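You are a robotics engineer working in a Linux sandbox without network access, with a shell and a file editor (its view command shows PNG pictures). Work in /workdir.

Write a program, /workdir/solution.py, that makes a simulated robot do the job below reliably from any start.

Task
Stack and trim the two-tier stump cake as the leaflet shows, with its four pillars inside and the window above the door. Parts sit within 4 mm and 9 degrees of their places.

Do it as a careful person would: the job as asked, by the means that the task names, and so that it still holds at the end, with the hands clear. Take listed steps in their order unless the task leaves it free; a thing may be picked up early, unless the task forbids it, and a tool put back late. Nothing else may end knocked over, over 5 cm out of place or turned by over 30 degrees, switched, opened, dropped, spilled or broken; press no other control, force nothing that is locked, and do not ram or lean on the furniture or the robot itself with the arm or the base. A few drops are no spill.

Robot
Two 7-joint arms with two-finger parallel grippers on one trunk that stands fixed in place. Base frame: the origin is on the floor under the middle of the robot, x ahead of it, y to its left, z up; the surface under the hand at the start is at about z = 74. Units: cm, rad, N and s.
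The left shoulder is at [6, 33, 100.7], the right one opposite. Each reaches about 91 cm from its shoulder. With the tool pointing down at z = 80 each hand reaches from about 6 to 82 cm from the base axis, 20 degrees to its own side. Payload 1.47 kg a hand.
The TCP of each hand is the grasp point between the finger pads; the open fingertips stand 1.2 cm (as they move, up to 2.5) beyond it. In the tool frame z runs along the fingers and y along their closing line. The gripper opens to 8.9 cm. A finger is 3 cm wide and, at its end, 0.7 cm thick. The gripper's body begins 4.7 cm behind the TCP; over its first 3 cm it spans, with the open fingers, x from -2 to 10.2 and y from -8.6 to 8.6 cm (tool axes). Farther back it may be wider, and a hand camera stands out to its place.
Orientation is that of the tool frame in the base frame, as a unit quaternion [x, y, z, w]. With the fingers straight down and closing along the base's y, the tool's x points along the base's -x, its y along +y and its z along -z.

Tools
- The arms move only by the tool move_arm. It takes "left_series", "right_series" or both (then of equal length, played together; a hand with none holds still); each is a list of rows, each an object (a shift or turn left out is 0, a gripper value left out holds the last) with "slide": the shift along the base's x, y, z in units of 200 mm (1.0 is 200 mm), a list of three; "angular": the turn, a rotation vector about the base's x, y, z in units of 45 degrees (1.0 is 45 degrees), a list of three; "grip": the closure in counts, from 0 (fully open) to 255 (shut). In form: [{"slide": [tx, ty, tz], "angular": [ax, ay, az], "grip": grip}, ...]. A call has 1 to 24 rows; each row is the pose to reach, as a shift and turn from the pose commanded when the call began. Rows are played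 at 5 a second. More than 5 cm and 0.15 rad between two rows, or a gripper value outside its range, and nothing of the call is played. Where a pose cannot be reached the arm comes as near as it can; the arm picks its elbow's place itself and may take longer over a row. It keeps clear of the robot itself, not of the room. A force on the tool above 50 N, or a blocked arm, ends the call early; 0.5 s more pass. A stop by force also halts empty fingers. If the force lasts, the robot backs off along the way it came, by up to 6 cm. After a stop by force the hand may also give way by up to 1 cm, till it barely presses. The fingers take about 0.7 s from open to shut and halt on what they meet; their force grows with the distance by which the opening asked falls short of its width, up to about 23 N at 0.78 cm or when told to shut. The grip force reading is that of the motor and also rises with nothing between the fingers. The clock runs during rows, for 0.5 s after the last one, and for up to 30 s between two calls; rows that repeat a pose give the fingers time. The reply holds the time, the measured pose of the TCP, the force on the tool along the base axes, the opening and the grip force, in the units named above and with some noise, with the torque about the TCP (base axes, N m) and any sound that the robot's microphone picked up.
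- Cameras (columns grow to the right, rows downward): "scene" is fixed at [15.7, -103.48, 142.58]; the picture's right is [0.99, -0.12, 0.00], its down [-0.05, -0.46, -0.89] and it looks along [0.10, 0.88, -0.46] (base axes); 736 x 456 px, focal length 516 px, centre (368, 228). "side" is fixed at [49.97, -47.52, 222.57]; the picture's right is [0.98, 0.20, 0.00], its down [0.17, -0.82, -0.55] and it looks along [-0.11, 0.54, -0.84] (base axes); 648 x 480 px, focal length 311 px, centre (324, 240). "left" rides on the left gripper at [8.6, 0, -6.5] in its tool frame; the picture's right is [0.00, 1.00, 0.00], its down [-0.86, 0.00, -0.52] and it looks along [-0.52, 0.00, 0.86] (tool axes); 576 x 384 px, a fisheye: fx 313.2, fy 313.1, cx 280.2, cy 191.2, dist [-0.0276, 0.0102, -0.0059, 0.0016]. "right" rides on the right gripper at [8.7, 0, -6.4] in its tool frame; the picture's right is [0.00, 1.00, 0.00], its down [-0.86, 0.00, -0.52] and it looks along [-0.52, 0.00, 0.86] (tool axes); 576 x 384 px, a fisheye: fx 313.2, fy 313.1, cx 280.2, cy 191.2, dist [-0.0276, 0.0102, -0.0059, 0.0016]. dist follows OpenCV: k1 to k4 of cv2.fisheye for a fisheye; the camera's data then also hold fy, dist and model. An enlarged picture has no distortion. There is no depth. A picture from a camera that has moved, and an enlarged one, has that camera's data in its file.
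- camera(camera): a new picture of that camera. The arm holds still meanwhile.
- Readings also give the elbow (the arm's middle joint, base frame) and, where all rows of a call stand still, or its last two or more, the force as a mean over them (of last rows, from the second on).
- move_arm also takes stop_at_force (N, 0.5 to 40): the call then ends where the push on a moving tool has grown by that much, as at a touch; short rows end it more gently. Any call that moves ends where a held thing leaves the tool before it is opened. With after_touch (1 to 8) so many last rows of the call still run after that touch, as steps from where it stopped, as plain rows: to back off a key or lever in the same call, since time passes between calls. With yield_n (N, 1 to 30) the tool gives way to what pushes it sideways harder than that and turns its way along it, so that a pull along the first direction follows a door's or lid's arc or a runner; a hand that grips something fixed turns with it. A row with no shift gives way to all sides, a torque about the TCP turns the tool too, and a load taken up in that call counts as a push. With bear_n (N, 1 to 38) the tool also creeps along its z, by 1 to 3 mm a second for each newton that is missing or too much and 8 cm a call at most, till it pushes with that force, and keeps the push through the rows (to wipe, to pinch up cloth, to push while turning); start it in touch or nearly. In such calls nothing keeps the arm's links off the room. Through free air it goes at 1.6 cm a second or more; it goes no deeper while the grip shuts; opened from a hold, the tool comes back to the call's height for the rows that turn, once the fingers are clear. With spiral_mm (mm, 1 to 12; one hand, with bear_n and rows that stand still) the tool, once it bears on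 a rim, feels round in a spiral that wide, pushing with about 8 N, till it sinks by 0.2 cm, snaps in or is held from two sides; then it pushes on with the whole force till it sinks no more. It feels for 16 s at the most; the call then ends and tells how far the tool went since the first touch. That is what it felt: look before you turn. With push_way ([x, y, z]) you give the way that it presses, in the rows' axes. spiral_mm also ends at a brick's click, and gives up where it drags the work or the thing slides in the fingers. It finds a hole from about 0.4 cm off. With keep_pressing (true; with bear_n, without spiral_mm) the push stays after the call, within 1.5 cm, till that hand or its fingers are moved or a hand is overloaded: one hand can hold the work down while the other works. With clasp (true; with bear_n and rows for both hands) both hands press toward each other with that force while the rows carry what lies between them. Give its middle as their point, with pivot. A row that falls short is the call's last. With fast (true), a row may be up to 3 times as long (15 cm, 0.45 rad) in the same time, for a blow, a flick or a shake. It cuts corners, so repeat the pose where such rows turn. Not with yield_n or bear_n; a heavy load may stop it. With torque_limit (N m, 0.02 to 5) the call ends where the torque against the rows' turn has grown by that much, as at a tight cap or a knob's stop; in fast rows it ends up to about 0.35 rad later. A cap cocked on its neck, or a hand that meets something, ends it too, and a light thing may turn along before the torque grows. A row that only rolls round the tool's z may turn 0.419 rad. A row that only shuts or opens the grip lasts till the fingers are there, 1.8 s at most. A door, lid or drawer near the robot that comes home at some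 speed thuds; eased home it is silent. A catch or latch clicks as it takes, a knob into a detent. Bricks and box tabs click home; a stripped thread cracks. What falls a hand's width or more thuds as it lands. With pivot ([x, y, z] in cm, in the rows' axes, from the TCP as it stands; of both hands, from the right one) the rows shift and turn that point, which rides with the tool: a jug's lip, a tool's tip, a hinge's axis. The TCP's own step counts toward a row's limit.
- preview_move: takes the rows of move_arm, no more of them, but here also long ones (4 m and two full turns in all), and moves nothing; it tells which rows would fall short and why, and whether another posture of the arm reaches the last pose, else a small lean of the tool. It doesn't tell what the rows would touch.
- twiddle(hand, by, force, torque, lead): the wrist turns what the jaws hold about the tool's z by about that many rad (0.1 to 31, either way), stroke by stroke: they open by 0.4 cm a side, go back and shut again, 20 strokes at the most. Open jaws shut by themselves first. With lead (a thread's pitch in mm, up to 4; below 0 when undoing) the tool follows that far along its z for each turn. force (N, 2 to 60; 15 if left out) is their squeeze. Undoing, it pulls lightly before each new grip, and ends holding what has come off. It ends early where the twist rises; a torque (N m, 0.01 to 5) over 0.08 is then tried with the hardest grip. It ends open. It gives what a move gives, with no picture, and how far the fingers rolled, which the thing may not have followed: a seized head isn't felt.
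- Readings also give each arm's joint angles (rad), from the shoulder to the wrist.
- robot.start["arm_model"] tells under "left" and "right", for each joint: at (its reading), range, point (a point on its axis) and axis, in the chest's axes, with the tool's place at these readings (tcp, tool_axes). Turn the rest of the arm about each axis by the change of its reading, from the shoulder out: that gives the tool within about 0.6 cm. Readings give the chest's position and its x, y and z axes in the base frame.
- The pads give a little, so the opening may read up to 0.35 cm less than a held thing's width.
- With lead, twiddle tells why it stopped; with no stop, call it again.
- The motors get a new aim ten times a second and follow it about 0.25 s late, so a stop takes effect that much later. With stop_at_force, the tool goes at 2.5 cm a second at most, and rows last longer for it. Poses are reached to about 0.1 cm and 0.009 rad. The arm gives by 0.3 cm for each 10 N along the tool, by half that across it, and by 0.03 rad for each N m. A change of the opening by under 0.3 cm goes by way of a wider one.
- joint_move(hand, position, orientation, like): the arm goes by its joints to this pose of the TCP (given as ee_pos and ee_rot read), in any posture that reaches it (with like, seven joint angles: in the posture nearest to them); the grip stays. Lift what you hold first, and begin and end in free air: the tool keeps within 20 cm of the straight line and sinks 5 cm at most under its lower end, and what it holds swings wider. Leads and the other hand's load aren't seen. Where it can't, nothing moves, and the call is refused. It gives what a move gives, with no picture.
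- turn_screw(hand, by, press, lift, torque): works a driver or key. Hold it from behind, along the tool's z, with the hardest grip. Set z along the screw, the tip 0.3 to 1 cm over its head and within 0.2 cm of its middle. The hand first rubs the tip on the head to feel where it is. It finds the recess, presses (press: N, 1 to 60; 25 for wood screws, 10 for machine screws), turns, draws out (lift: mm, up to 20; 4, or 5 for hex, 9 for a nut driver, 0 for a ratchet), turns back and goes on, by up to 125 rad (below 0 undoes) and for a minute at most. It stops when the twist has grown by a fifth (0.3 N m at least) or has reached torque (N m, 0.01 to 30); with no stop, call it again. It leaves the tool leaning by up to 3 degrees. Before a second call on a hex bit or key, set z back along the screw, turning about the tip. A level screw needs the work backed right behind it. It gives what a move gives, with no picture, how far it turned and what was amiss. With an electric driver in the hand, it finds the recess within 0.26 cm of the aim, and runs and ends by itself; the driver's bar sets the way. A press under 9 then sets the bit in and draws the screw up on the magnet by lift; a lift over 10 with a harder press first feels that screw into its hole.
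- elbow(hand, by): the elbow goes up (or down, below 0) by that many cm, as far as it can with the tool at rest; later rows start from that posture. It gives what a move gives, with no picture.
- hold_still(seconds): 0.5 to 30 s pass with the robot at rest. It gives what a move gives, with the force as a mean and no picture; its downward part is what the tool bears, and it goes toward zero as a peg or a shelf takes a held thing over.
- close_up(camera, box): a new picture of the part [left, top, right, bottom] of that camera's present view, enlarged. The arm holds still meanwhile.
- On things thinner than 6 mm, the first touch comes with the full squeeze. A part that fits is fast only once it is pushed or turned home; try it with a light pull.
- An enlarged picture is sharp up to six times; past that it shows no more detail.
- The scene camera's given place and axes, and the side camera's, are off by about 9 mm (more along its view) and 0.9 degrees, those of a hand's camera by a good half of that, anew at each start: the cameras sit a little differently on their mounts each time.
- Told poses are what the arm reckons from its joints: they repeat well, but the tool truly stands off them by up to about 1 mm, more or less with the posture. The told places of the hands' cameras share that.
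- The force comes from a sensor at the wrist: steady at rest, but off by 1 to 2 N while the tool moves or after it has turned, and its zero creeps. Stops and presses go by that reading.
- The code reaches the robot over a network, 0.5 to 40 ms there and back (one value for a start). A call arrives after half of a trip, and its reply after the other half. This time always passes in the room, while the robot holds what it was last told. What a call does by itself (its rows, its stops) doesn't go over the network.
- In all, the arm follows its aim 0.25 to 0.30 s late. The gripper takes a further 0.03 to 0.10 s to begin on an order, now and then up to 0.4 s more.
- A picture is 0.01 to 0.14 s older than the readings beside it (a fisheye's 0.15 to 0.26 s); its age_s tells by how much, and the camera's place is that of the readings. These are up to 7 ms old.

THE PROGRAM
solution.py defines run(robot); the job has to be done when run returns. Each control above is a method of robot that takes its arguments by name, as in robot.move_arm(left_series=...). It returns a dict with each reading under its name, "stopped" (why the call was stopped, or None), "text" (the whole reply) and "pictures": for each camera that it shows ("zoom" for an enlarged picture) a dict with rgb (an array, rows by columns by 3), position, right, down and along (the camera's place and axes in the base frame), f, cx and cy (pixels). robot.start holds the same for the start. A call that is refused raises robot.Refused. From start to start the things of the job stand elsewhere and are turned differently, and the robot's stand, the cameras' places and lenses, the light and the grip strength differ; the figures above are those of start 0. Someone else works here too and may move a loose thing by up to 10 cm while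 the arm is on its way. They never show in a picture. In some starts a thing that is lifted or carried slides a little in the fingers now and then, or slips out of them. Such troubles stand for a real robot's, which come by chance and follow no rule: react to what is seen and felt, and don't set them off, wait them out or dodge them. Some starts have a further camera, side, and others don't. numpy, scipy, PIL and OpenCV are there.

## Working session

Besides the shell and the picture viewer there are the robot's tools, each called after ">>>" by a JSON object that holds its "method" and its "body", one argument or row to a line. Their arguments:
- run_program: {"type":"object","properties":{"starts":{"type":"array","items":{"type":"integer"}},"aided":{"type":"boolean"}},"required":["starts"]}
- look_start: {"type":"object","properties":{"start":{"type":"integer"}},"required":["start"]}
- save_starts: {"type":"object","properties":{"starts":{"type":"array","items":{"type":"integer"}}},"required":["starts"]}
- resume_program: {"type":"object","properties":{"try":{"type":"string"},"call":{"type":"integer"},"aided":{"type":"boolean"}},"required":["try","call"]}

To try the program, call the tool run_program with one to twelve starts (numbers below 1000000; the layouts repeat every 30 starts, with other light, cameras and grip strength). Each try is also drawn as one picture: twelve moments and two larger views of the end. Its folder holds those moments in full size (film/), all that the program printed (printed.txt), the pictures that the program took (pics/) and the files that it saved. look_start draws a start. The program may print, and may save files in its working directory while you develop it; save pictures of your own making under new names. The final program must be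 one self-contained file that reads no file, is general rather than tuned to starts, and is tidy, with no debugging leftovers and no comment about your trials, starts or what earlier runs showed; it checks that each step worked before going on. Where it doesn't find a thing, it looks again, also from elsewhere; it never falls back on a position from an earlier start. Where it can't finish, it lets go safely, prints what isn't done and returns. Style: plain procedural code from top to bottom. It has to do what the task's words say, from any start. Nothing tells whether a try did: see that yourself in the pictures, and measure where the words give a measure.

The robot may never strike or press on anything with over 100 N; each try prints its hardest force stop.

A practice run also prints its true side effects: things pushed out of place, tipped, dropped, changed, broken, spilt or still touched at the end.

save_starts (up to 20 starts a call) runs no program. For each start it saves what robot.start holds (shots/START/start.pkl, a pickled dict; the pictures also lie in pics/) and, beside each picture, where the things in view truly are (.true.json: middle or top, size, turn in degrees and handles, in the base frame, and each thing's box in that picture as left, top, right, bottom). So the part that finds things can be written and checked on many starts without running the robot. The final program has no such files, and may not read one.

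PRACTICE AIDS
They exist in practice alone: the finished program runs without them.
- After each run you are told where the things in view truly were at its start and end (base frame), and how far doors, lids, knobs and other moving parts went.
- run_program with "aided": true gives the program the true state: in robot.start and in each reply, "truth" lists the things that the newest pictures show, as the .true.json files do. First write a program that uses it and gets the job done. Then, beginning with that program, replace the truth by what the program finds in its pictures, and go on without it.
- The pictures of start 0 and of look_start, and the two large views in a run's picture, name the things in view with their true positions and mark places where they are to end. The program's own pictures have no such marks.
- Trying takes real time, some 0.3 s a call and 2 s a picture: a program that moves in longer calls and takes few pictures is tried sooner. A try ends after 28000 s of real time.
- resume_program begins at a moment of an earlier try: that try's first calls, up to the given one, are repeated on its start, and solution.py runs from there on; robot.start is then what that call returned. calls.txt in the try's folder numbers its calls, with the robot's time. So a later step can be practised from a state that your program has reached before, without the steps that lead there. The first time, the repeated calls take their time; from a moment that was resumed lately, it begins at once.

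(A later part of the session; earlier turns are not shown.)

```bash
cd /workdir; wc -l dev/src/*.py; cat dev/src/a_base.py dev/src/b_vision.py
```

```text
  202 dev/src/a_base.py
  199 dev/src/b_vision.py
  262 dev/src/c_arm.py
  334 dev/src/d_find.py
  445 dev/src/e_task.py
 1442 total
"""Stack and trim the two-tier stump cake.

The hand cameras are calibrated on the cake's holes. Each part is then found by its colour,
measured by fitting its outline, gripped, measured again in the fingers, felt into its hole
or slot and checked in a picture. Units are cm, N and degrees; joint angles are in rad.
A pose is a 4 x 4 matrix, a shape is a list of convex solids.
"""
import itertools
import math

import cv2
import numpy as np
from numpy.linalg import inv, norm
from scipy import ndimage
from scipy.optimize import least_squares
from scipy.spatial import ConvexHull
from scipy.spatial.transform import Rotation

HANDS = ("right", "left")
state = {}


# ---------------------------------------------------------------- poses and solids

def shift(x=0.0, y=0.0, z=0.0):
    pose = np.eye(4)
    pose[:3, 3] = x, y, z
    return pose


def turn(x=0.0, y=0.0, z=0.0):
    """The pose that turns by a rotation vector."""
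    pose = np.eye(4)
    pose[:3, :3] = cv2.Rodrigues(np.radians([x, y, z], dtype=float))[0]
    return pose


def turn_of(pose):
    return np.degrees(Rotation.from_matrix(pose[..., :3, :3]).as_rotvec())


def motion(six):
    return shift(*six[:3]) @ turn(*six[3:6])


def apply(pose, points):
    return np.asarray(points, float) @ pose[:3, :3].T + pose[:3, 3]


def tilt_of(pose):
    return math.degrees(math.acos(np.clip(pose[2, 2], -1, 1)))


def aim(heading, pitch=0.0, roll=0.0):
    """Fingers down, the camera looking toward heading, the fingers leaning that way by pitch."""
    return turn(z=heading) @ turn(y=-pitch) @ turn(x=roll) @ np.diag([-1.0, 1, -1, 1])


def box(xs, ys, zs):
    return np.array(list(itertools.product(xs, ys, zs)), float)


def lathe(profile, x=0.0, y=0.0, sides=24):
    """Corners of a round body, from (radius, height) pairs."""
    angles = np.arange(sides) * 2 * math.pi / sides
    return np.array([(x + r * math.cos(a), y + r * math.sin(a), z) for r, z in profile for a in angles])


def shelf(half_width, half_depth, middle, layers):
    """Corners of an elliptic plate that is cut off at y = 0, from (height, inset) pairs."""
    cut = math.asin(-middle / half_depth)
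    return np.array([((half_width - inset) * math.cos(a), middle + (half_depth - inset) * math.sin(a), z)
                     for a in np.linspace(math.pi - cut, 2 * math.pi + cut, 20) for z, inset in layers])


def solid(colour, *corners, sharp=True):
    """A convex solid. The outline of a sharp one is exact enough to be fitted to pictures."""
    corners = np.vstack(corners)
    middle = (corners.min(0) + corners.max(0)) / 2
    return dict(colour=colour, corners=corners, sharp=sharp, middle=middle,
                size=norm(corners - middle, axis=1).max(),
                planes=np.unique(ConvexHull(corners).equations.round(5), axis=0))


def hole(x, y, z, radius):
    return solid("dark", lathe([(radius, z), (radius, z + 0.005)], x, y))


def placed(shape, pose):
    return [(pose, piece) for piece in shape]


def cast(bodies, eye, rays):
    """For each ray, the index of the first of the placed solids that it meets, and how far away."""
    first, far = np.full(len(rays), -1), np.full(len(rays), np.inf)
    for index, (pose, piece) in enumerate(bodies):
        origin = (eye - pose[:3, 3]) @ pose[:3, :3]
        to_middle = piece["middle"] - origin
        along = rays @ (pose[:3, :3] @ to_middle)
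        near = np.flatnonzero(along ** 2 > to_middle @ to_middle - piece["size"] ** 2)
        if len(near):
            normals, offsets = piece["planes"][:, :3], piece["planes"][:, 3]
            slope = rays[near] @ (pose[:3, :3] @ normals.T) + 1e-12
            meet = -(normals @ origin + offsets) / slope
            enter = np.where(slope < 0, meet, -np.inf).max(1)
            hit = (enter > 0) & (enter < far[near]) & (enter < np.where(slope > 0, meet, np.inf).min(1))
            first[near[hit]], far[near[hit]] = index, enter[hit]
    return first, far


def clearance(points, bodies, radii=0.0, enough=4.0):
    """The least distance, up to enough, between some points or balls and the placed solids."""
    least = enough
    radii = np.broadcast_to(radii, len(points))
    low, high = (points - radii[:, None]).min(0), (points + radii[:, None]).max(0)
    for pose, piece in bodies:
        middle = pose[:3, :3] @ piece["middle"] + pose[:3, 3]
        if norm(middle - np.clip(middle, low, high)) > piece["size"] + least:
            continue
        near = ((points - middle) ** 2).sum(1) < (piece["size"] + max(least, 0) + radii) ** 2
        if near.any():
            local = (points[near] - pose[:3, 3]) @ pose[:3, :3]
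            outside = (local @ piece["planes"][:, :3].T + piece["planes"][:, 3]).max(1)
            least = min(least, (outside - radii[near]).min())
    return least


def skin(piece, spacing):
    """Points spread over the surface of a solid."""
    found = [piece["corners"]]
    for a, b, c in piece["corners"][ConvexHull(piece["corners"]).simplices]:
        n = math.ceil(2 * max(norm(a - b), norm(b - c), norm(c - a)) / spacing)
        found.append([a + (b - a) * i / n + (c - a) * j / n for i in range(n + 1) for j in range(n + 1 - i)])
    found = np.vstack(found)
    first = np.unique(np.floor(found / spacing), axis=0, return_index=True)[1]
    return found[np.union1d(first, np.arange(len(piece["corners"])))]


# ---------------------------------------------------------------- shapes of the things

CAKE_HEIGHT = 10.2
PILLAR_HOLES = [(-2.103, 4.208), (2.103, 4.208), (-2.103, 0.0), (2.103, 0.0)]
TOADSTOOL_HOLES = [(-5.205, -5.413), (5.011, -5.611)]
CANDLE_HOLES = [(0.0, -1.4), (-2.4, 0.4), (2.4, 0.4)]
DOOR_SLOT = shift(0, -9.3, -6.26)
FUNGUS_SLOTS = [turn(z=angle) @ shift(0, -radius, height)
                for angle, radius, height in ((68.0, 9.35, -6.06), (45.5, 9.3, -3.88), (-45.5, 9.22, -3.88))]
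TIER_SEAT = shift(0, 2.104, 0.15)
TIER_HEIGHT = 6.3
RACK_PILLARS = [(x, 2.8) for x in (-7.8, -2.6, 2.6, 7.8)]
RACK_CANDLES = [(x, -2.8) for x in (-4.0, 0.0, 4.0)]
RACK_FLOOR = 0.5

TAB = solid("plain", box((-0.79, 0.79), (0, 2.3), (-0.23, 0.23)), box((-0.5, 0.5), (2.81,), (-0.23, 0.23)))
SHAPES = {
    "cake": [solid("plain", lathe([(9.35, -9), (9.35, 0)], sides=40), sharp=False),
             solid("plain", lathe([(13, -CAKE_HEIGHT), (13, -9)], sides=48), sharp=False)]
    + [hole(x, y, 0, 1.09) for x, y in PILLAR_HOLES] + [hole(x, y, 0, 0.46) for x, y in TOADSTOOL_HOLES],
    "tier": [solid("white", lathe([(6, 0), (6, 0.3)], sides=64)),
             solid("plain", lathe([(4.47, 0.3), (4.47, TIER_HEIGHT)], sides=32), sharp=False)]
    + [hole(x, y, TIER_HEIGHT, 0.625) for x, y in CANDLE_HOLES],
    "pillar": [solid("white", lathe([(0.9, 0), (0.9, 9.15)])), hole(0, 0, 9.15, 0.62), hole(0, 0, -0.005, 0.62)],
    "candle": [solid("yellow", lathe([(0.45, 0), (0.45, 6.4), (0.25, 6.8)], sides=16))],
    "door": [solid("teal", box((-1.79, 1.79), (-0.93, 0), (-2.7,)),
                   [(1.79 * math.cos(a), y, 0.71 + 1.79 * math.sin(a))
                    for a in np.linspace(0, math.pi, 11) for y in (-0.93, 0)]),
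             solid("plain", box((-1.98, 1.98), (-2.77, -0.95), (-2.7, -2.07))), TAB],
    "fungus": [solid("orange", shelf(1.9, 1.43, -1.01, ((0.61, 0), (0.74, 0)))),
               solid("rust", shelf(1.06, 0.8, -0.56, ((0.74, 0), (0.88, 0)))),
               solid("plain", shelf(2.38, 1.79, -1.27, ((-0.55, 0.05), (-0.5, 0), (0.48, 0), (0.61, 0.13)))), TAB],
    "toadstool": [solid("red", lathe([(1.38, 2.19), (1.61, 2.44), (1.58, 2.89), (1.39, 3.39), (0.89, 3.79), (0.1, 3.93)])),
                  solid("white", lathe([(0.81, 0), (0.86, 0.5), (0.62, 2.19)], sides=16)),
                  solid("plain", lathe([(0.06, -2.13), (0.28, -1.71), (0.28, 0)], sides=12))],
    "rack": [solid("plain", box((-11.5, 11.5), (-5, 5), (0, 2.8)))],
    "ring": [solid("plain", lathe([(4.3, 0), (4.3, 4)]), sharp=False)],
    "room": [solid("table", box((-60, 20), (-150, 150), (-5, 0))),
             solid("wall", box((19.5, 25), (-150, 150), (0, 100))),
             solid("wall", box((0, 20), (-21.5, 21.5), (0,)), box((18.3, 20), (-21.5, 21.5), (27,)))],
}

FULL_OPEN = 8.88
FINGER = [solid("hand", box((-1.55, 1.55), (0, 0.85), (0,)), box((-1.55, 1.55), (0, 1.55), (-1.6, -4.1))),
          solid("hand", box((-1.45, 1.45), (0, 1.9), (-4.1,)), box((-1.45, 1.45), (0, 4.4), (-8.3, -9.5)))]
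PALM = [solid("hand", box((-2.3, 2.3), (-5, 5), (-4.7,)), box((-3.8, 3.8), (-5.2, 5.2), (-9, -16))),
        solid("hand", box((7.2, 11), (-1.6, 1.6), (-10, -6.3)), box((3, 8), (-1.6, 1.6), (-13,))),
        solid("hand", box((-5.8, -3), (-1.7, 1.7), (-12.2, -7.8)))]
FINGER_SKIN = np.vstack([skin(FINGER[0], 0.6), skin(FINGER[1], 1.3)])
PALM_SKIN = np.vstack([skin(piece, 1.6) for piece in PALM])
LENS = np.array([[0, -0.8562, -0.5167, 8.65], [1, 0, 0, 0], [0, -0.5167, 0.8562, -6.45], [0, 0, 0, 1]])


def fingertip(opening):
    """How far the fingertips stand beyond the TCP: they swing on links."""
    return math.sqrt(5.5 ** 2 - (3.5465 - (FULL_OPEN - opening) / 2) ** 2) - 3.004


def finger_poses(opening):
    return [turn(z=side) @ shift(0, opening / 2, fingertip(opening)) for side in (0, 180)]


def hand_skin(opening):
    return np.vstack([PALM_SKIN] + [apply(pose, FINGER_SKIN) for pose in finger_poses(opening)])


# ---------------------------------------------------------------- pictures

# Ranges of log red/green, log green/blue (both against the table's) and log brightness.
COLOURS = {
    "red": ((0.40, 2.0), (-0.50, 0.05), (-2.5, 2.0)),
    "orange": ((0.16, 0.55), (0.17, 0.90), (-1.2, 2.0)),
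    "rust": ((0.17, 0.52), (-0.10, 0.19), (-1.0, 2.0)),
    "teal": ((-1.50, -0.24), (-0.50, -0.02), (-2.5, 2.0)),
    "yellow": ((-0.03, 0.17), (0.24, 1.20), (-1.0, 2.0)),
    "moss": ((-0.50, -0.12), (0.08, 0.90), (-1.5, 2.0)),
    "white": ((-0.22, -0.04), (-0.38, -0.10), (-0.65, 2.0)),
    "dark": ((-2.00, 2.0), (-2.00, 2.00), (-9.0, -0.45)),
}


def project(pic, points):
    x, y, z = np.moveaxis((np.asarray(points, float) - pic["pose"][:3, 3]) @ pic["pose"][:3, :3], -1, 0)
    if pic["dist"] is None:
        gain = 1 / np.maximum(z, 1e-3)
    else:
        radius = np.hypot(x, y) + 1e-9
        angle = np.arctan2(radius, z)
        gain = angle * np.polyval(pic["dist"], angle ** 2) / radius
    return np.stack([x * gain, y * gain], -1) * pic["f"] + pic["centre"]


def rays_of(pic, pixels):
    flat = (np.asarray(pixels, float) - pic["centre"]) / pic["f"]
    radius = norm(flat, axis=-1, keepdims=True) + 1e-9
    angle = np.arctan(radius)
    if pic["dist"] is not None:
        for _ in range(6):
            angle = radius / np.polyval(pic["dist"], angle ** 2)
    return np.concatenate([flat / radius * np.sin(angle), np.cos(angle)], -1) @ pic["pose"][:3, :3].T


def sample(image, pixels, outside=0.0):
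    pixels = np.clip(pixels, -1e4, 1e4).astype(np.float32)
    return cv2.remap(image, pixels[..., 0], pixels[..., 1], cv2.INTER_LINEAR,
                     borderMode=cv2.BORDER_CONSTANT, borderValue=(outside,) * 3)


def within(pic, pixels, border=2):
    return ((pixels > border) & (pixels < np.array(pic["rgb"].shape[1::-1]) - 1 - border)).all(-1)


def tints(rgb):
    red, green, blue = np.moveaxis(np.log(rgb + 8), -1, 0)
    bright = np.log(rgb.mean(-1) + 8)
    return np.stack([red - green, green - blue, bright - np.percentile(bright, 65)], -1).astype(np.float32)


def likeness(pic, colour):
    """How much each pixel has a colour, from 0 to 1."""
    if colour not in pic:
        tint = tints(pic["rgb"]) - state["table tint"][pic["hand"]]
        low, high = np.array(COLOURS[colour]).T
        inside = np.minimum(tint - low, high - tint) / (0.06, 0.08, 0.3) + 0.5
        pic[colour] = inside.clip(0, 1).prod(-1).astype(np.float32)
    return pic[colour]


def read_picture(hand, raw, tool, opening):
    """A camera's picture with its calibrated pose and the hand's own fingers as they stood."""
    told = np.eye(4)
    told[:3] = np.array([raw["right"], raw["down"], raw["along"], raw["position"]], float).T
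    told[:3, :3] = Rotation.from_matrix(told[:3, :3]).as_matrix()
    told[:3, 3] += state["offset"][hand]
    fisheye = raw.get("dist") is not None and np.any(raw["dist"])
    return dict(hand=hand, told=told, pose=told @ state["mount"][hand], tool=tool,
                rgb=cv2.GaussianBlur(np.asarray(raw["rgb"], np.float32), (0, 0), 0.6 if fisheye else 1.0),
                f=np.array([raw["f"], raw.get("fy", raw["f"]) if fisheye else raw["f"]]),
                centre=np.array([raw["cx"], raw["cy"]]) - 0.5,
                dist=np.r_[raw["dist"][::-1], 1.0] if fisheye else None,
                fingers=[body for pose in finger_poses(opening) for body in placed(FINGER, tool @ pose)]
                + placed(PALM[:1], tool))


def table_tint(pic):
    """The commonest tint of the surface in front of a hand camera."""
    xs, ys = np.meshgrid(np.arange(0, 28, 0.5), np.arange(-30, 30, 0.5))
    pixels = project(pic, np.stack([xs + pic["pose"][0, 3], ys + pic["pose"][1, 3], xs * 0 + state["table"]], -1))
    seen = sample(tints(pic["rgb"]), pixels)[within(pic, pixels)]
    seen = seen[seen[:, 2] > -0.5, :2]
    tint = np.median(seen[seen[:, 1] > np.percentile(seen[:, 1], 30)], axis=0)
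    for width in (0.08, 0.05, 0.04):
        tint = np.median(seen[norm(seen - tint, axis=1) < width], axis=0)
    return np.r_[tint, 0.0]


# ---------------------------------------------------------------- fitting a shape to pictures

def outline(pic, shape, pose, others):
    """Points on the visible outlines of a shape, their outward normals in the picture, their solids."""
    scale = pic["f"][0] / norm(apply(pose, shape[0]["middle"]) - pic["pose"][:3, 3])
    points, normals, owners = [], [], []
    for index, piece in enumerate(shape):
        if piece["sharp"]:
            flat = project(pic, apply(pose, piece["corners"]))
            ring = cv2.convexHull(flat.astype(np.float32), returnPoints=False)[:, 0]
            sides = flat[np.roll(ring, -1)] - flat[ring]
            lengths = norm(sides, axis=1) + 1e-9
            at = np.linspace(0, lengths.sum(), int(np.clip(lengths.sum() / scale / 0.16, 12, 200)), endpoint=False)
            side = np.searchsorted(np.cumsum(lengths), at, side="right")
            rest = ((np.cumsum(lengths)[side] - at) / lengths[side])[:, None]
            points.append(piece["corners"][ring[side]] * rest + piece["corners"][np.roll(ring, -1)[side]] * (1 - rest))
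            normals.append(sides[side, ::-1] * (1, -1) / lengths[side, None])
            owners.append(np.full(len(at), index))
    points, normals, owners = np.vstack(points), np.vstack(normals), np.concatenate(owners)
    pixels, eye = project(pic, apply(pose, points)), pic["pose"][:3, 3]
    bodies = placed(shape, pose) + others + pic["fingers"]
    inner = cast(bodies, eye, rays_of(pic, pixels - normals * 0.04 * scale))[0]
    outer, outer_far = cast(bodies, eye, rays_of(pic, pixels + normals * 0.1 * scale))
    hidden = (outer >= len(shape)) & (outer_far < norm(apply(pose, points) - eye, axis=1) - 0.5)
    keep = (inner == owners) & (outer != owners) & ~hidden & within(pic, pixels, 4)
    return points[keep], normals[keep], owners[keep], scale


def find_edges(pic, shape, pose, others, reach):
    """For each outline point, the picture's best edge within reach along its normal, and its strength."""
    points, normals, owners, scale = outline(pic, shape, pose, others)
    if not len(points):
        return None
    pixels = project(pic, apply(pose, points))
    blur = max(1.0, reach * scale / 14)
    gap, span = round(2.5 * blur), max(reach * scale, 2.0)
    steps = np.arange(-math.ceil(span) - gap, math.ceil(span) + gap + 1)
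    lines = pixels[:, None] + normals[:, None] * steps[:, None]
    beside = normals[:, None, ::-1] * (1, -1) * max(1.0, 0.04 * scale)
    rgb = sum(sample(pic["rgb"], lines + k * beside) for k in (-1, 0, 1)) / 3
    slope = norm(ndimage.gaussian_filter1d(rgb, blur, axis=1, order=1, mode="nearest"), axis=2)
    contrast = slope * (blur + 1) * 2.5 / (rgb.mean(2) + 25) * within(pic, lines, gap)
    worth = contrast / (contrast + 0.15)
    for index in np.unique(owners):
        if shape[index]["colour"] in COLOURS:
            mine = owners == index
            like = ndimage.gaussian_filter1d(sample(likeness(pic, shape[index]["colour"]), lines[mine]), blur, axis=1)
            worth[mine] *= (0.25 + 0.75 * np.roll(like, gap, 1)) * (1 - 0.6 * np.roll(like, -gap, 1))
    worth *= (slope >= np.roll(slope, 1, 1)) & (slope >= np.roll(slope, -1, 1)) & (abs(steps) <= span)
    best = (worth * np.exp(-0.7 * (steps / span) ** 2)).argmax(1).clip(1, len(steps) - 2)
    before, peak, after = (slope[np.arange(len(best)), best + k] for k in (-1, 0, 1))
    where = steps[best] + (0.5 * (before - after) / np.minimum(before - 2 * peak + after, -1e-6)).clip(-0.5, 0.5)
    return dict(pic=pic, points=points, normals=normals / scale, found=pixels + normals * where[:, None],
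                worth=worth[np.arange(len(best)), best])


def misfit(edges, world):
    return ((project(edges["pic"], world) - edges["found"]) * edges["normals"]).sum(1)


def fit(pics, shape, pose, sigma, others=(), reach=0.6, axes=None):
    """Moves a pose till the shape's outline lies on the pictures' edges.

    sigma tells how far the pose may be off along and about the given axes (else its own).
    Returns the pose and the share of the visible outline that has an edge.
    """
    axes = pose if axes is None else axes
    start, six, stiff = inv(axes) @ pose, np.zeros(6), 1 / np.array(sigma, float) ** 2
    reaches = [max(0.12, reach * 0.68 ** k) for k in range(math.ceil(math.log(reach / 0.12) / 0.385) + 2)]
    for reach in reaches:
        seen = [edges for pic in pics if (edges := find_edges(pic, shape, pose, list(others), reach))]
        if not seen:
            return pose, 0.0
        for _ in range(4):
            normal, push = np.diag(stiff), -stiff * six
            for edges in seen:
                world = apply(pose, edges["points"])
                error = misfit(edges, world)
                slope = np.stack([misfit(edges, world + 0.01 * axis) - error for axis in axes[:3, :3].T], 1) / 0.01
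                rows = np.hstack([slope, np.radians(np.cross(apply(inv(axes), world) - six[:3], slope))])
                weight = edges["worth"] / (1 + (error / (0.3 * reach)) ** 2) / (0.02 + 0.15 * reach) ** 2
                normal += rows.T @ (rows * weight[:, None])
                push -= rows.T @ (error * weight)
            step = np.linalg.solve(normal, push)
            six = np.r_[six[:3] + step[:3], turn_of(turn(*step[3:]) @ turn(*six[3:]))]
            pose = axes @ motion(six) @ start
    good = np.concatenate([(abs(misfit(e, apply(pose, e["points"]))) < 0.07) * np.minimum(1, e["worth"] / 0.25)
                           for e in seen])
    return pose, good.sum() / max(len(good), 20)


def colour_match(pics, shape, pose, others=(), around=None):
    """Overlap, from 0 to 1, of the pixels that have the shape's colours and those that should."""
    corners = apply(pose, np.vstack([piece["corners"] for piece in shape]))
    both = either = 1e-6
    for pic in pics:
        flat = project(pic, corners if around is None else around)
        xs, ys = np.meshgrid(*[np.linspace(low, high, 36) for low, high in zip(flat.min(0), flat.max(0))])
        pixels = np.stack([xs, ys], -1).reshape(1, -1, 2)
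        first = cast(placed(shape, pose) + list(others) + pic["fingers"], pic["pose"][:3, 3], rays_of(pic, pixels[0]))[0]
        shown = (first < len(shape)) & within(pic, pixels[0])
        for colour in {piece["colour"] for piece in shape} & set(COLOURS):
            like = sample(likeness(pic, colour), pixels)[0] * shown
            should = np.isin(first, [i for i, piece in enumerate(shape) if piece["colour"] == colour]) & shown
            both += like[should].sum()
            either += should.sum() + (0 if colour in ("white", "dark") else like[~should].sum())
    return both / either if either > 10 else 0.0
```

```bash
cd /workdir; cat dev/src/c_arm.py
```

```text
# ---------------------------------------------------------------- the arms

def call(control, **arguments):
    reply = getattr(state["robot"], control)(**arguments)
    state["readings"].update(reply)
    return reply


def tool_of(hand):
    pose = shift(*(state["readings"][hand + "_ee_pos"] + state["offset"][hand]))
    pose[:3, :3] = Rotation.from_quat(state["readings"][hand + "_ee_rot"]).as_matrix()
    return pose


def joints_of(hand):
    return np.array(state["readings"][hand + "_joint angles"], float)


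def opening_of(hand):
    return float(np.clip(state["readings"][hand + "_opening"], 0, FULL_OPEN))


def read_arm(start, hand):
    """The arm's joints as screws in the base frame."""
    model, chest = start["arm_model"][hand], shift(*start["chest position"])
    chest[:3, :3] = np.transpose(start["chest axes"])
    axes = np.array(model["axis"]) @ chest[:3, :3].T
    axes /= norm(axes, axis=1, keepdims=True)
    points, screws, tool = apply(chest, model["point"]), np.zeros((7, 4, 4)), shift(*model["tcp"])
    screws[:, :3, :3] = [np.cross(np.eye(3), axis) for axis in axes]
    screws[:, :3, 3] = np.cross(points, axes)
    tool[:3, :3] = Rotation.from_matrix(np.transpose(model["tool_axes"])).as_matrix()
    return dict(axes=axes, points=points, screws=screws, tool=chest @ tool,
                at=np.array(model["at"]), limits=np.array(model["range"]).T)


def forward(hand, joints):
    """Tool poses, joint places and joint axes for rows of joint angles."""
    arm = state["arm"][hand]
    pose, points, axes = np.tile(np.eye(4), (len(joints), 1, 1)), [], []
    for k, screw in enumerate(arm["screws"]):
        points.append(pose[:, :3, :3] @ arm["points"][k] + pose[:, :3, 3])
        axes.append(pose[:, :3, :3] @ arm["axes"][k])
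        angle = (joints[:, k] - arm["at"][k])[:, None, None]
        pose = pose @ (np.eye(4) + np.sin(angle) * screw + (1 - np.cos(angle)) * (screw @ screw))
    return pose @ arm["tool"], np.stack(points, 1), np.stack(axes, 1)


def postures(hand, poses, like=None):
    """Elbow-up joint angles for tool poses, and how awkward each is (infinite if out of reach)."""
    arm, poses = state["arm"][hand], np.array(poses)
    low, high = arm["limits"]
    joints = np.tile([0, 0, 0, 1.8, 0, 1.5, 0] if like is None else like, (len(poses), 1))
    if like is None:
        wrist = poses[:, :3, 3] - 20 * poses[:, :3, 2] - arm["points"][0]
        joints[:, 0] = np.arctan2(wrist[:, 1], np.maximum(wrist[:, 0], 5)) * np.sign(arm["axes"][0, 2])
    rest, ease = joints.copy(), np.array([0.1, 0, 1, 0, 0.1, 0, 0])
    for step in range(36):
        tools, points, axes = forward(hand, joints)
        rolling = step > 12 or like is not None
        error = np.hstack([(poses[:, :3, 3] - tools[:, :3, 3]) / 30,
                           np.radians(turn_of(poses @ inv(tools))) if rolling
                           else np.cross(tools[:, :3, 2], poses[:, :3, 2])])
        if step == 12 and like is None:
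            joints[:, 6] += np.radians(turn_of(poses @ inv(tools)) * axes[:, 6]).sum(1)
            joints[:, 6] = (joints[:, 6] + math.pi) % (2 * math.pi) - math.pi
            continue
        slopes = np.concatenate([np.cross(axes, tools[:, None, :3, 3] - points) / 30, axes], 2)
        inward = np.clip(joints, low + 0.35, high - 0.35) - joints
        firm = 1e4 if step > 20 else 300
        normal = firm * slopes @ slopes.transpose(0, 2, 1) + np.eye(7) * (ease + 8 * (inward != 0) + 1.5)[:, None]
        push = firm * (slopes @ error[..., None])[..., 0] + ease * (rest - joints) + 8 * inward
        change = np.linalg.solve(normal, push[..., None])[..., 0]
        joints = joints + change / np.maximum(1, abs(change).max(1, keepdims=True) / 0.35)
    margin = np.minimum(joints - low, high - joints).min(1)
    agility = np.linalg.svd(slopes, compute_uv=False)[:, -1]
    cost = 0.5 * abs(joints[:, 2]) + 6 * np.maximum(0, 0.4 - margin) + 15 * np.maximum(0, 0.25 - agility)
    return joints, np.where((norm(error, axis=1) < 0.005) & (margin > 0.12) & (agility > 0.06), cost, np.inf)


def obstacles(*skip):
    """The solids of everything known, but for the given things and what is in a hand."""
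    return [body for thing in state["things"] if thing["pose"] is not None and not thing.get("held")
            and not any(thing is other for other in skip) for body in placed(thing["shape"], thing["pose"])]


def arm_clearance(hand, joints, bodies):
    """Least distance from the forearm and wrist, taken as rows of balls, to the solids."""
    tools, points, _ = forward(hand, np.atleast_2d(joints))
    balls = [points[:, 3] + (points[:, 5] - points[:, 3]) * k for k in (0, 0.25, 0.5, 0.75, 1)]
    balls += [points[:, 6]] + [tools[:, :3, 3] - back * tools[:, :3, 2] for back in (17, 21, 25)]
    return clearance(np.vstack(balls), bodies, np.repeat([6.5] * 4 + [7.0, 5.0, 4.5, 4.5, 4.5], len(tools)))


def carried_skin(hand):
    """Points on a hand as it is now, and on what it holds, in the tool's frame."""
    held = [apply(thing["held"][1], skin(piece, 1.0)) for thing in state["things"]
            if thing.get("held") and thing["held"][0] == hand for piece in thing["shape"]]
    return np.vstack([hand_skin(opening_of(hand))] + held)


def between(start, end, spacing=2.0):
    """Poses along the straight move from one pose to another."""
    move, spin = end[:3, 3] - start[:3, 3], turn_of(end @ inv(start))
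    count = max(1, math.ceil(norm(move) / spacing), math.ceil(norm(spin) / spacing / 4))
    return [shift(*(start[:3, 3] + move * k / count)) @ turn(*(spin * k / count)) @ shift(*-start[:3, 3]) @ start
            for k in range(count + 1)]


def all_clear(poses, points, bodies, margin):
    return all(clearance(apply(pose, points), bodies, enough=margin) >= margin for pose in poses)


def slide(hand, goal, step=4.0, guard=None, settle=0, opening=None):
    """Moves the tool straight, step cm a row. Returns False if a touch or anything else stopped it."""
    here = tool_of(hand)
    move, spin = goal[:3, 3] - here[:3, 3], turn_of(goal @ inv(here))
    count = max(1, math.ceil(norm(move) / step), math.ceil(norm(spin) / 7))
    extra = {} if opening is None else {"grip": round(255 * (1 - min(opening, FULL_OPEN) / FULL_OPEN))}
    for done in range(0, count, 20):
        shares = [k / count for k in range(1, min(20, count - done) + 1)]
        shares += shares[-1:] * (settle if done + 20 >= count else 0)
        rows = [dict(slide=(move * share / 20).tolist(), angular=(spin * share / 45).tolist(), **extra) for share in shares]
        if call("move_arm", **{hand + "_series": rows}, **({"stop_at_force": guard} if guard else {}))["stopped"]:
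            return False
    return True


def set_opening(hand, opening):
    call("move_arm", **{hand + "_series": [{"grip": round(255 * (1 - min(opening, FULL_OPEN) / FULL_OPEN))}] * 2})


def arrived(hand, goal):
    error = inv(goal) @ tool_of(hand)
    return norm(error[:3, 3]) < 0.4 and norm(turn_of(error)) < 2


def raised(pose, height):
    """A pose that much higher, and nearer the middle of the table's depth."""
    return shift(np.clip(48 - pose[0, 3], -height / 2, height / 2), 0, height) @ pose


def travel(hand, goal):
    """Takes the hand to a pose through free air, lifting it on the way as needed."""
    park(HANDS[1 - HANDS.index(hand)])
    return free_move(hand, goal)


def free_move(hand, goal):
    here, now, points = tool_of(hand), joints_of(hand), carried_skin(hand)
    bodies = obstacles() + placed(PALM, tool_of(HANDS[1 - HANDS.index(hand)]))
    margins = [min(1.5, clearance(apply(pose, points), bodies) - 0.3) for pose in (here, goal)]
    (joints,), (cost,) = postures(hand, [goal])
    if cost == np.inf:
        return False
    if abs(joints - now).max() < 0.4 and all_clear(between(here, goal, 1.0), points, bodies, min(margins)):
        if slide(hand, goal, settle=2) and arrived(hand, goal):
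            return True
        here, now = tool_of(hand), joints_of(hand)
    heights = (0, 6, 12, 20)
    ups, downs = ([raised(pose, height) for height in heights] for pose in (here, goal))
    (up_joints, up_costs), (down_joints, down_costs) = postures(hand, ups, now), postures(hand, downs, joints)
    up_joints[0], up_costs[0] = now, 0
    for i, j in sorted(itertools.product(range(len(heights)), repeat=2), key=sum):
        if up_costs[i] + down_costs[j] == np.inf:
            continue
        path = np.linspace(up_joints[i], down_joints[j], 3 + int(abs(up_joints[i] - down_joints[j]).max() / 0.07))
        if (arm_clearance(hand, path, bodies) > 1 and all_clear(forward(hand, path)[0], points, bodies, 2.5)
                and all_clear(between(here, ups[i]), points, bodies, margins[0])
                and all_clear(between(downs[j], goal), points, bodies, margins[1])):
            if i and not slide(hand, ups[i]):
                return False
            try:
                reply = call("joint_move", hand=hand, position=(downs[j][:3, 3] - state["offset"][hand]).tolist(),
                             orientation=Rotation.from_matrix(downs[j][:3, :3]).as_quat().tolist(),
                             like=down_joints[j].tolist())
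            except state["robot"].Refused:
                return False
            return not reply["stopped"] and slide(hand, goal, settle=2) and arrived(hand, goal)
    return False


def park(hand):
    """Takes an idle hand up to its own side, out of the other's way."""
    side = 1 if hand == "left" else -1
    spots = [shift(33, 50 * side, 112) @ aim(heading) for heading in (-40 * side, -90 * side, 180, 90 * side)]
    if norm(tool_of(hand)[:3, 3] - spots[0][:3, 3]) > 3:
        roll = abs(postures(hand, spots)[0][:, 6] - joints_of(hand)[6])
        any(free_move(hand, spots[k]) for k in np.argsort(roll))


# ---------------------------------------------------------------- looking with a hand camera

def snap(hand):
    return read_picture(hand, call("camera", camera=hand)["pictures"][hand], tool_of(hand), opening_of(hand))


def zoom(hand, points):
    """An enlarged picture of some points, or a plain one if they don't fit into it."""
    view = dict(state["first"][hand], pose=tool_of(hand) @ LENS @ state["mount"][hand])
    size = np.array(view["rgb"].shape[1::-1])
    pixels = project(view, points).clip(0, size)
    side = max(96, np.ptp(pixels, axis=0).max() + 24)
    if side > size[1] - 20:
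        return snap(hand)
    corner = ((pixels.min(0) + pixels.max(0) - side) / 2).clip(0, size - side)
    reply = call("close_up", camera=hand, box=[int(v) for v in np.r_[corner, corner + side]])
    return read_picture(hand, reply["pictures"]["zoom"], tool_of(hand), opening_of(hand))


def corners_of(shape, pose, spread=0.0):
    corners = apply(pose, np.vstack([piece["corners"] for piece in shape]))
    return (corners[:, None] + box(*[(-spread, spread)] * 2, (0,))).reshape(-1, 3) if spread else corners


def viewpoint(target, distance, heading, pitch, roll=0.0, off=19.0):
    """The tool pose that shows a point from a distance, off degrees from the way the fingers point."""
    sight = np.array([-math.sin(math.radians(off)), 0, math.cos(math.radians(off))])
    return shift(*target) @ aim(heading, pitch, roll) @ shift(*(-distance * sight - LENS[:3, 3]))


def go_to_best(hands, choices):
    """Takes a hand to the cheapest of some (cost, pose) choices that is in free air. Returns that hand."""
    ranked, bodies = [], obstacles()
    for hand in hands:
        joints, costs = postures(hand, [pose for _, pose in choices])
        costs += 0.5 * abs(joints - joints_of(hand)).max(1) + [cost for cost, _ in choices]
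        ranked += [(costs[k], hand, k, joints[k]) for k in np.flatnonzero(costs < np.inf)]
    tries = 0
    for _, hand, k, joints in sorted(ranked, key=lambda entry: entry[0]):
        if all_clear([choices[k][1]], carried_skin(hand), bodies, 3) and arm_clearance(hand, joints, bodies) > 2:
            if travel(hand, choices[k][1]):
                return hand
            tries += 1
            if tries == 6:
                break
    return None


def view(hands, points, earlier=(), skip=(), like=None):
    """An enlarged picture of some points, from a free side that adds to the earlier pictures of them.

    With like, a hand that is turned as in that pose is preferred.
    """
    middle, bodies, choices = (points.min(0) + points.max(0)) / 2, obstacles(*skip), []
    nearest = max(19, 3 * norm(points - middle, axis=1).max())
    sights = [(middle - pic["pose"][:3, 3]) / norm(middle - pic["pose"][:3, 3]) for pic in earlier]
    probes = points[::max(1, len(points) // 24)]
    loads = [thing for thing in state["things"] if thing.get("held")]
    for heading, pitch, farther in itertools.product(range(0, 360, 30), (-15, 5, 22), (0, 8, 16)):
        pose = viewpoint(middle, nearest + farther, heading, pitch, off=11 if loads else 19)
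        eye = apply(pose, LENS[:3, 3])
        lengths = norm(probes - eye, axis=1)
        load = [body for thing in loads for body in placed(thing["shape"], pose @ thing["held"][1])]
        hidden = np.mean(cast(bodies + load, eye, (probes - eye) / lengths[:, None])[1] < lengths - 1.5)
        apart = min([norm((middle - eye) / norm(middle - eye) - sight) for sight in sights], default=1)
        turned = 0 if like is None else norm(turn_of(pose @ inv(like))) / 25
        choices.append((8 * hidden + 6 * max(0, 0.7 - apart) + farther / 12 + abs(pitch - 5) / 30 + turned, pose))
    hand = go_to_best(hands, choices)
    return zoom(hand, points) if hand else None
```

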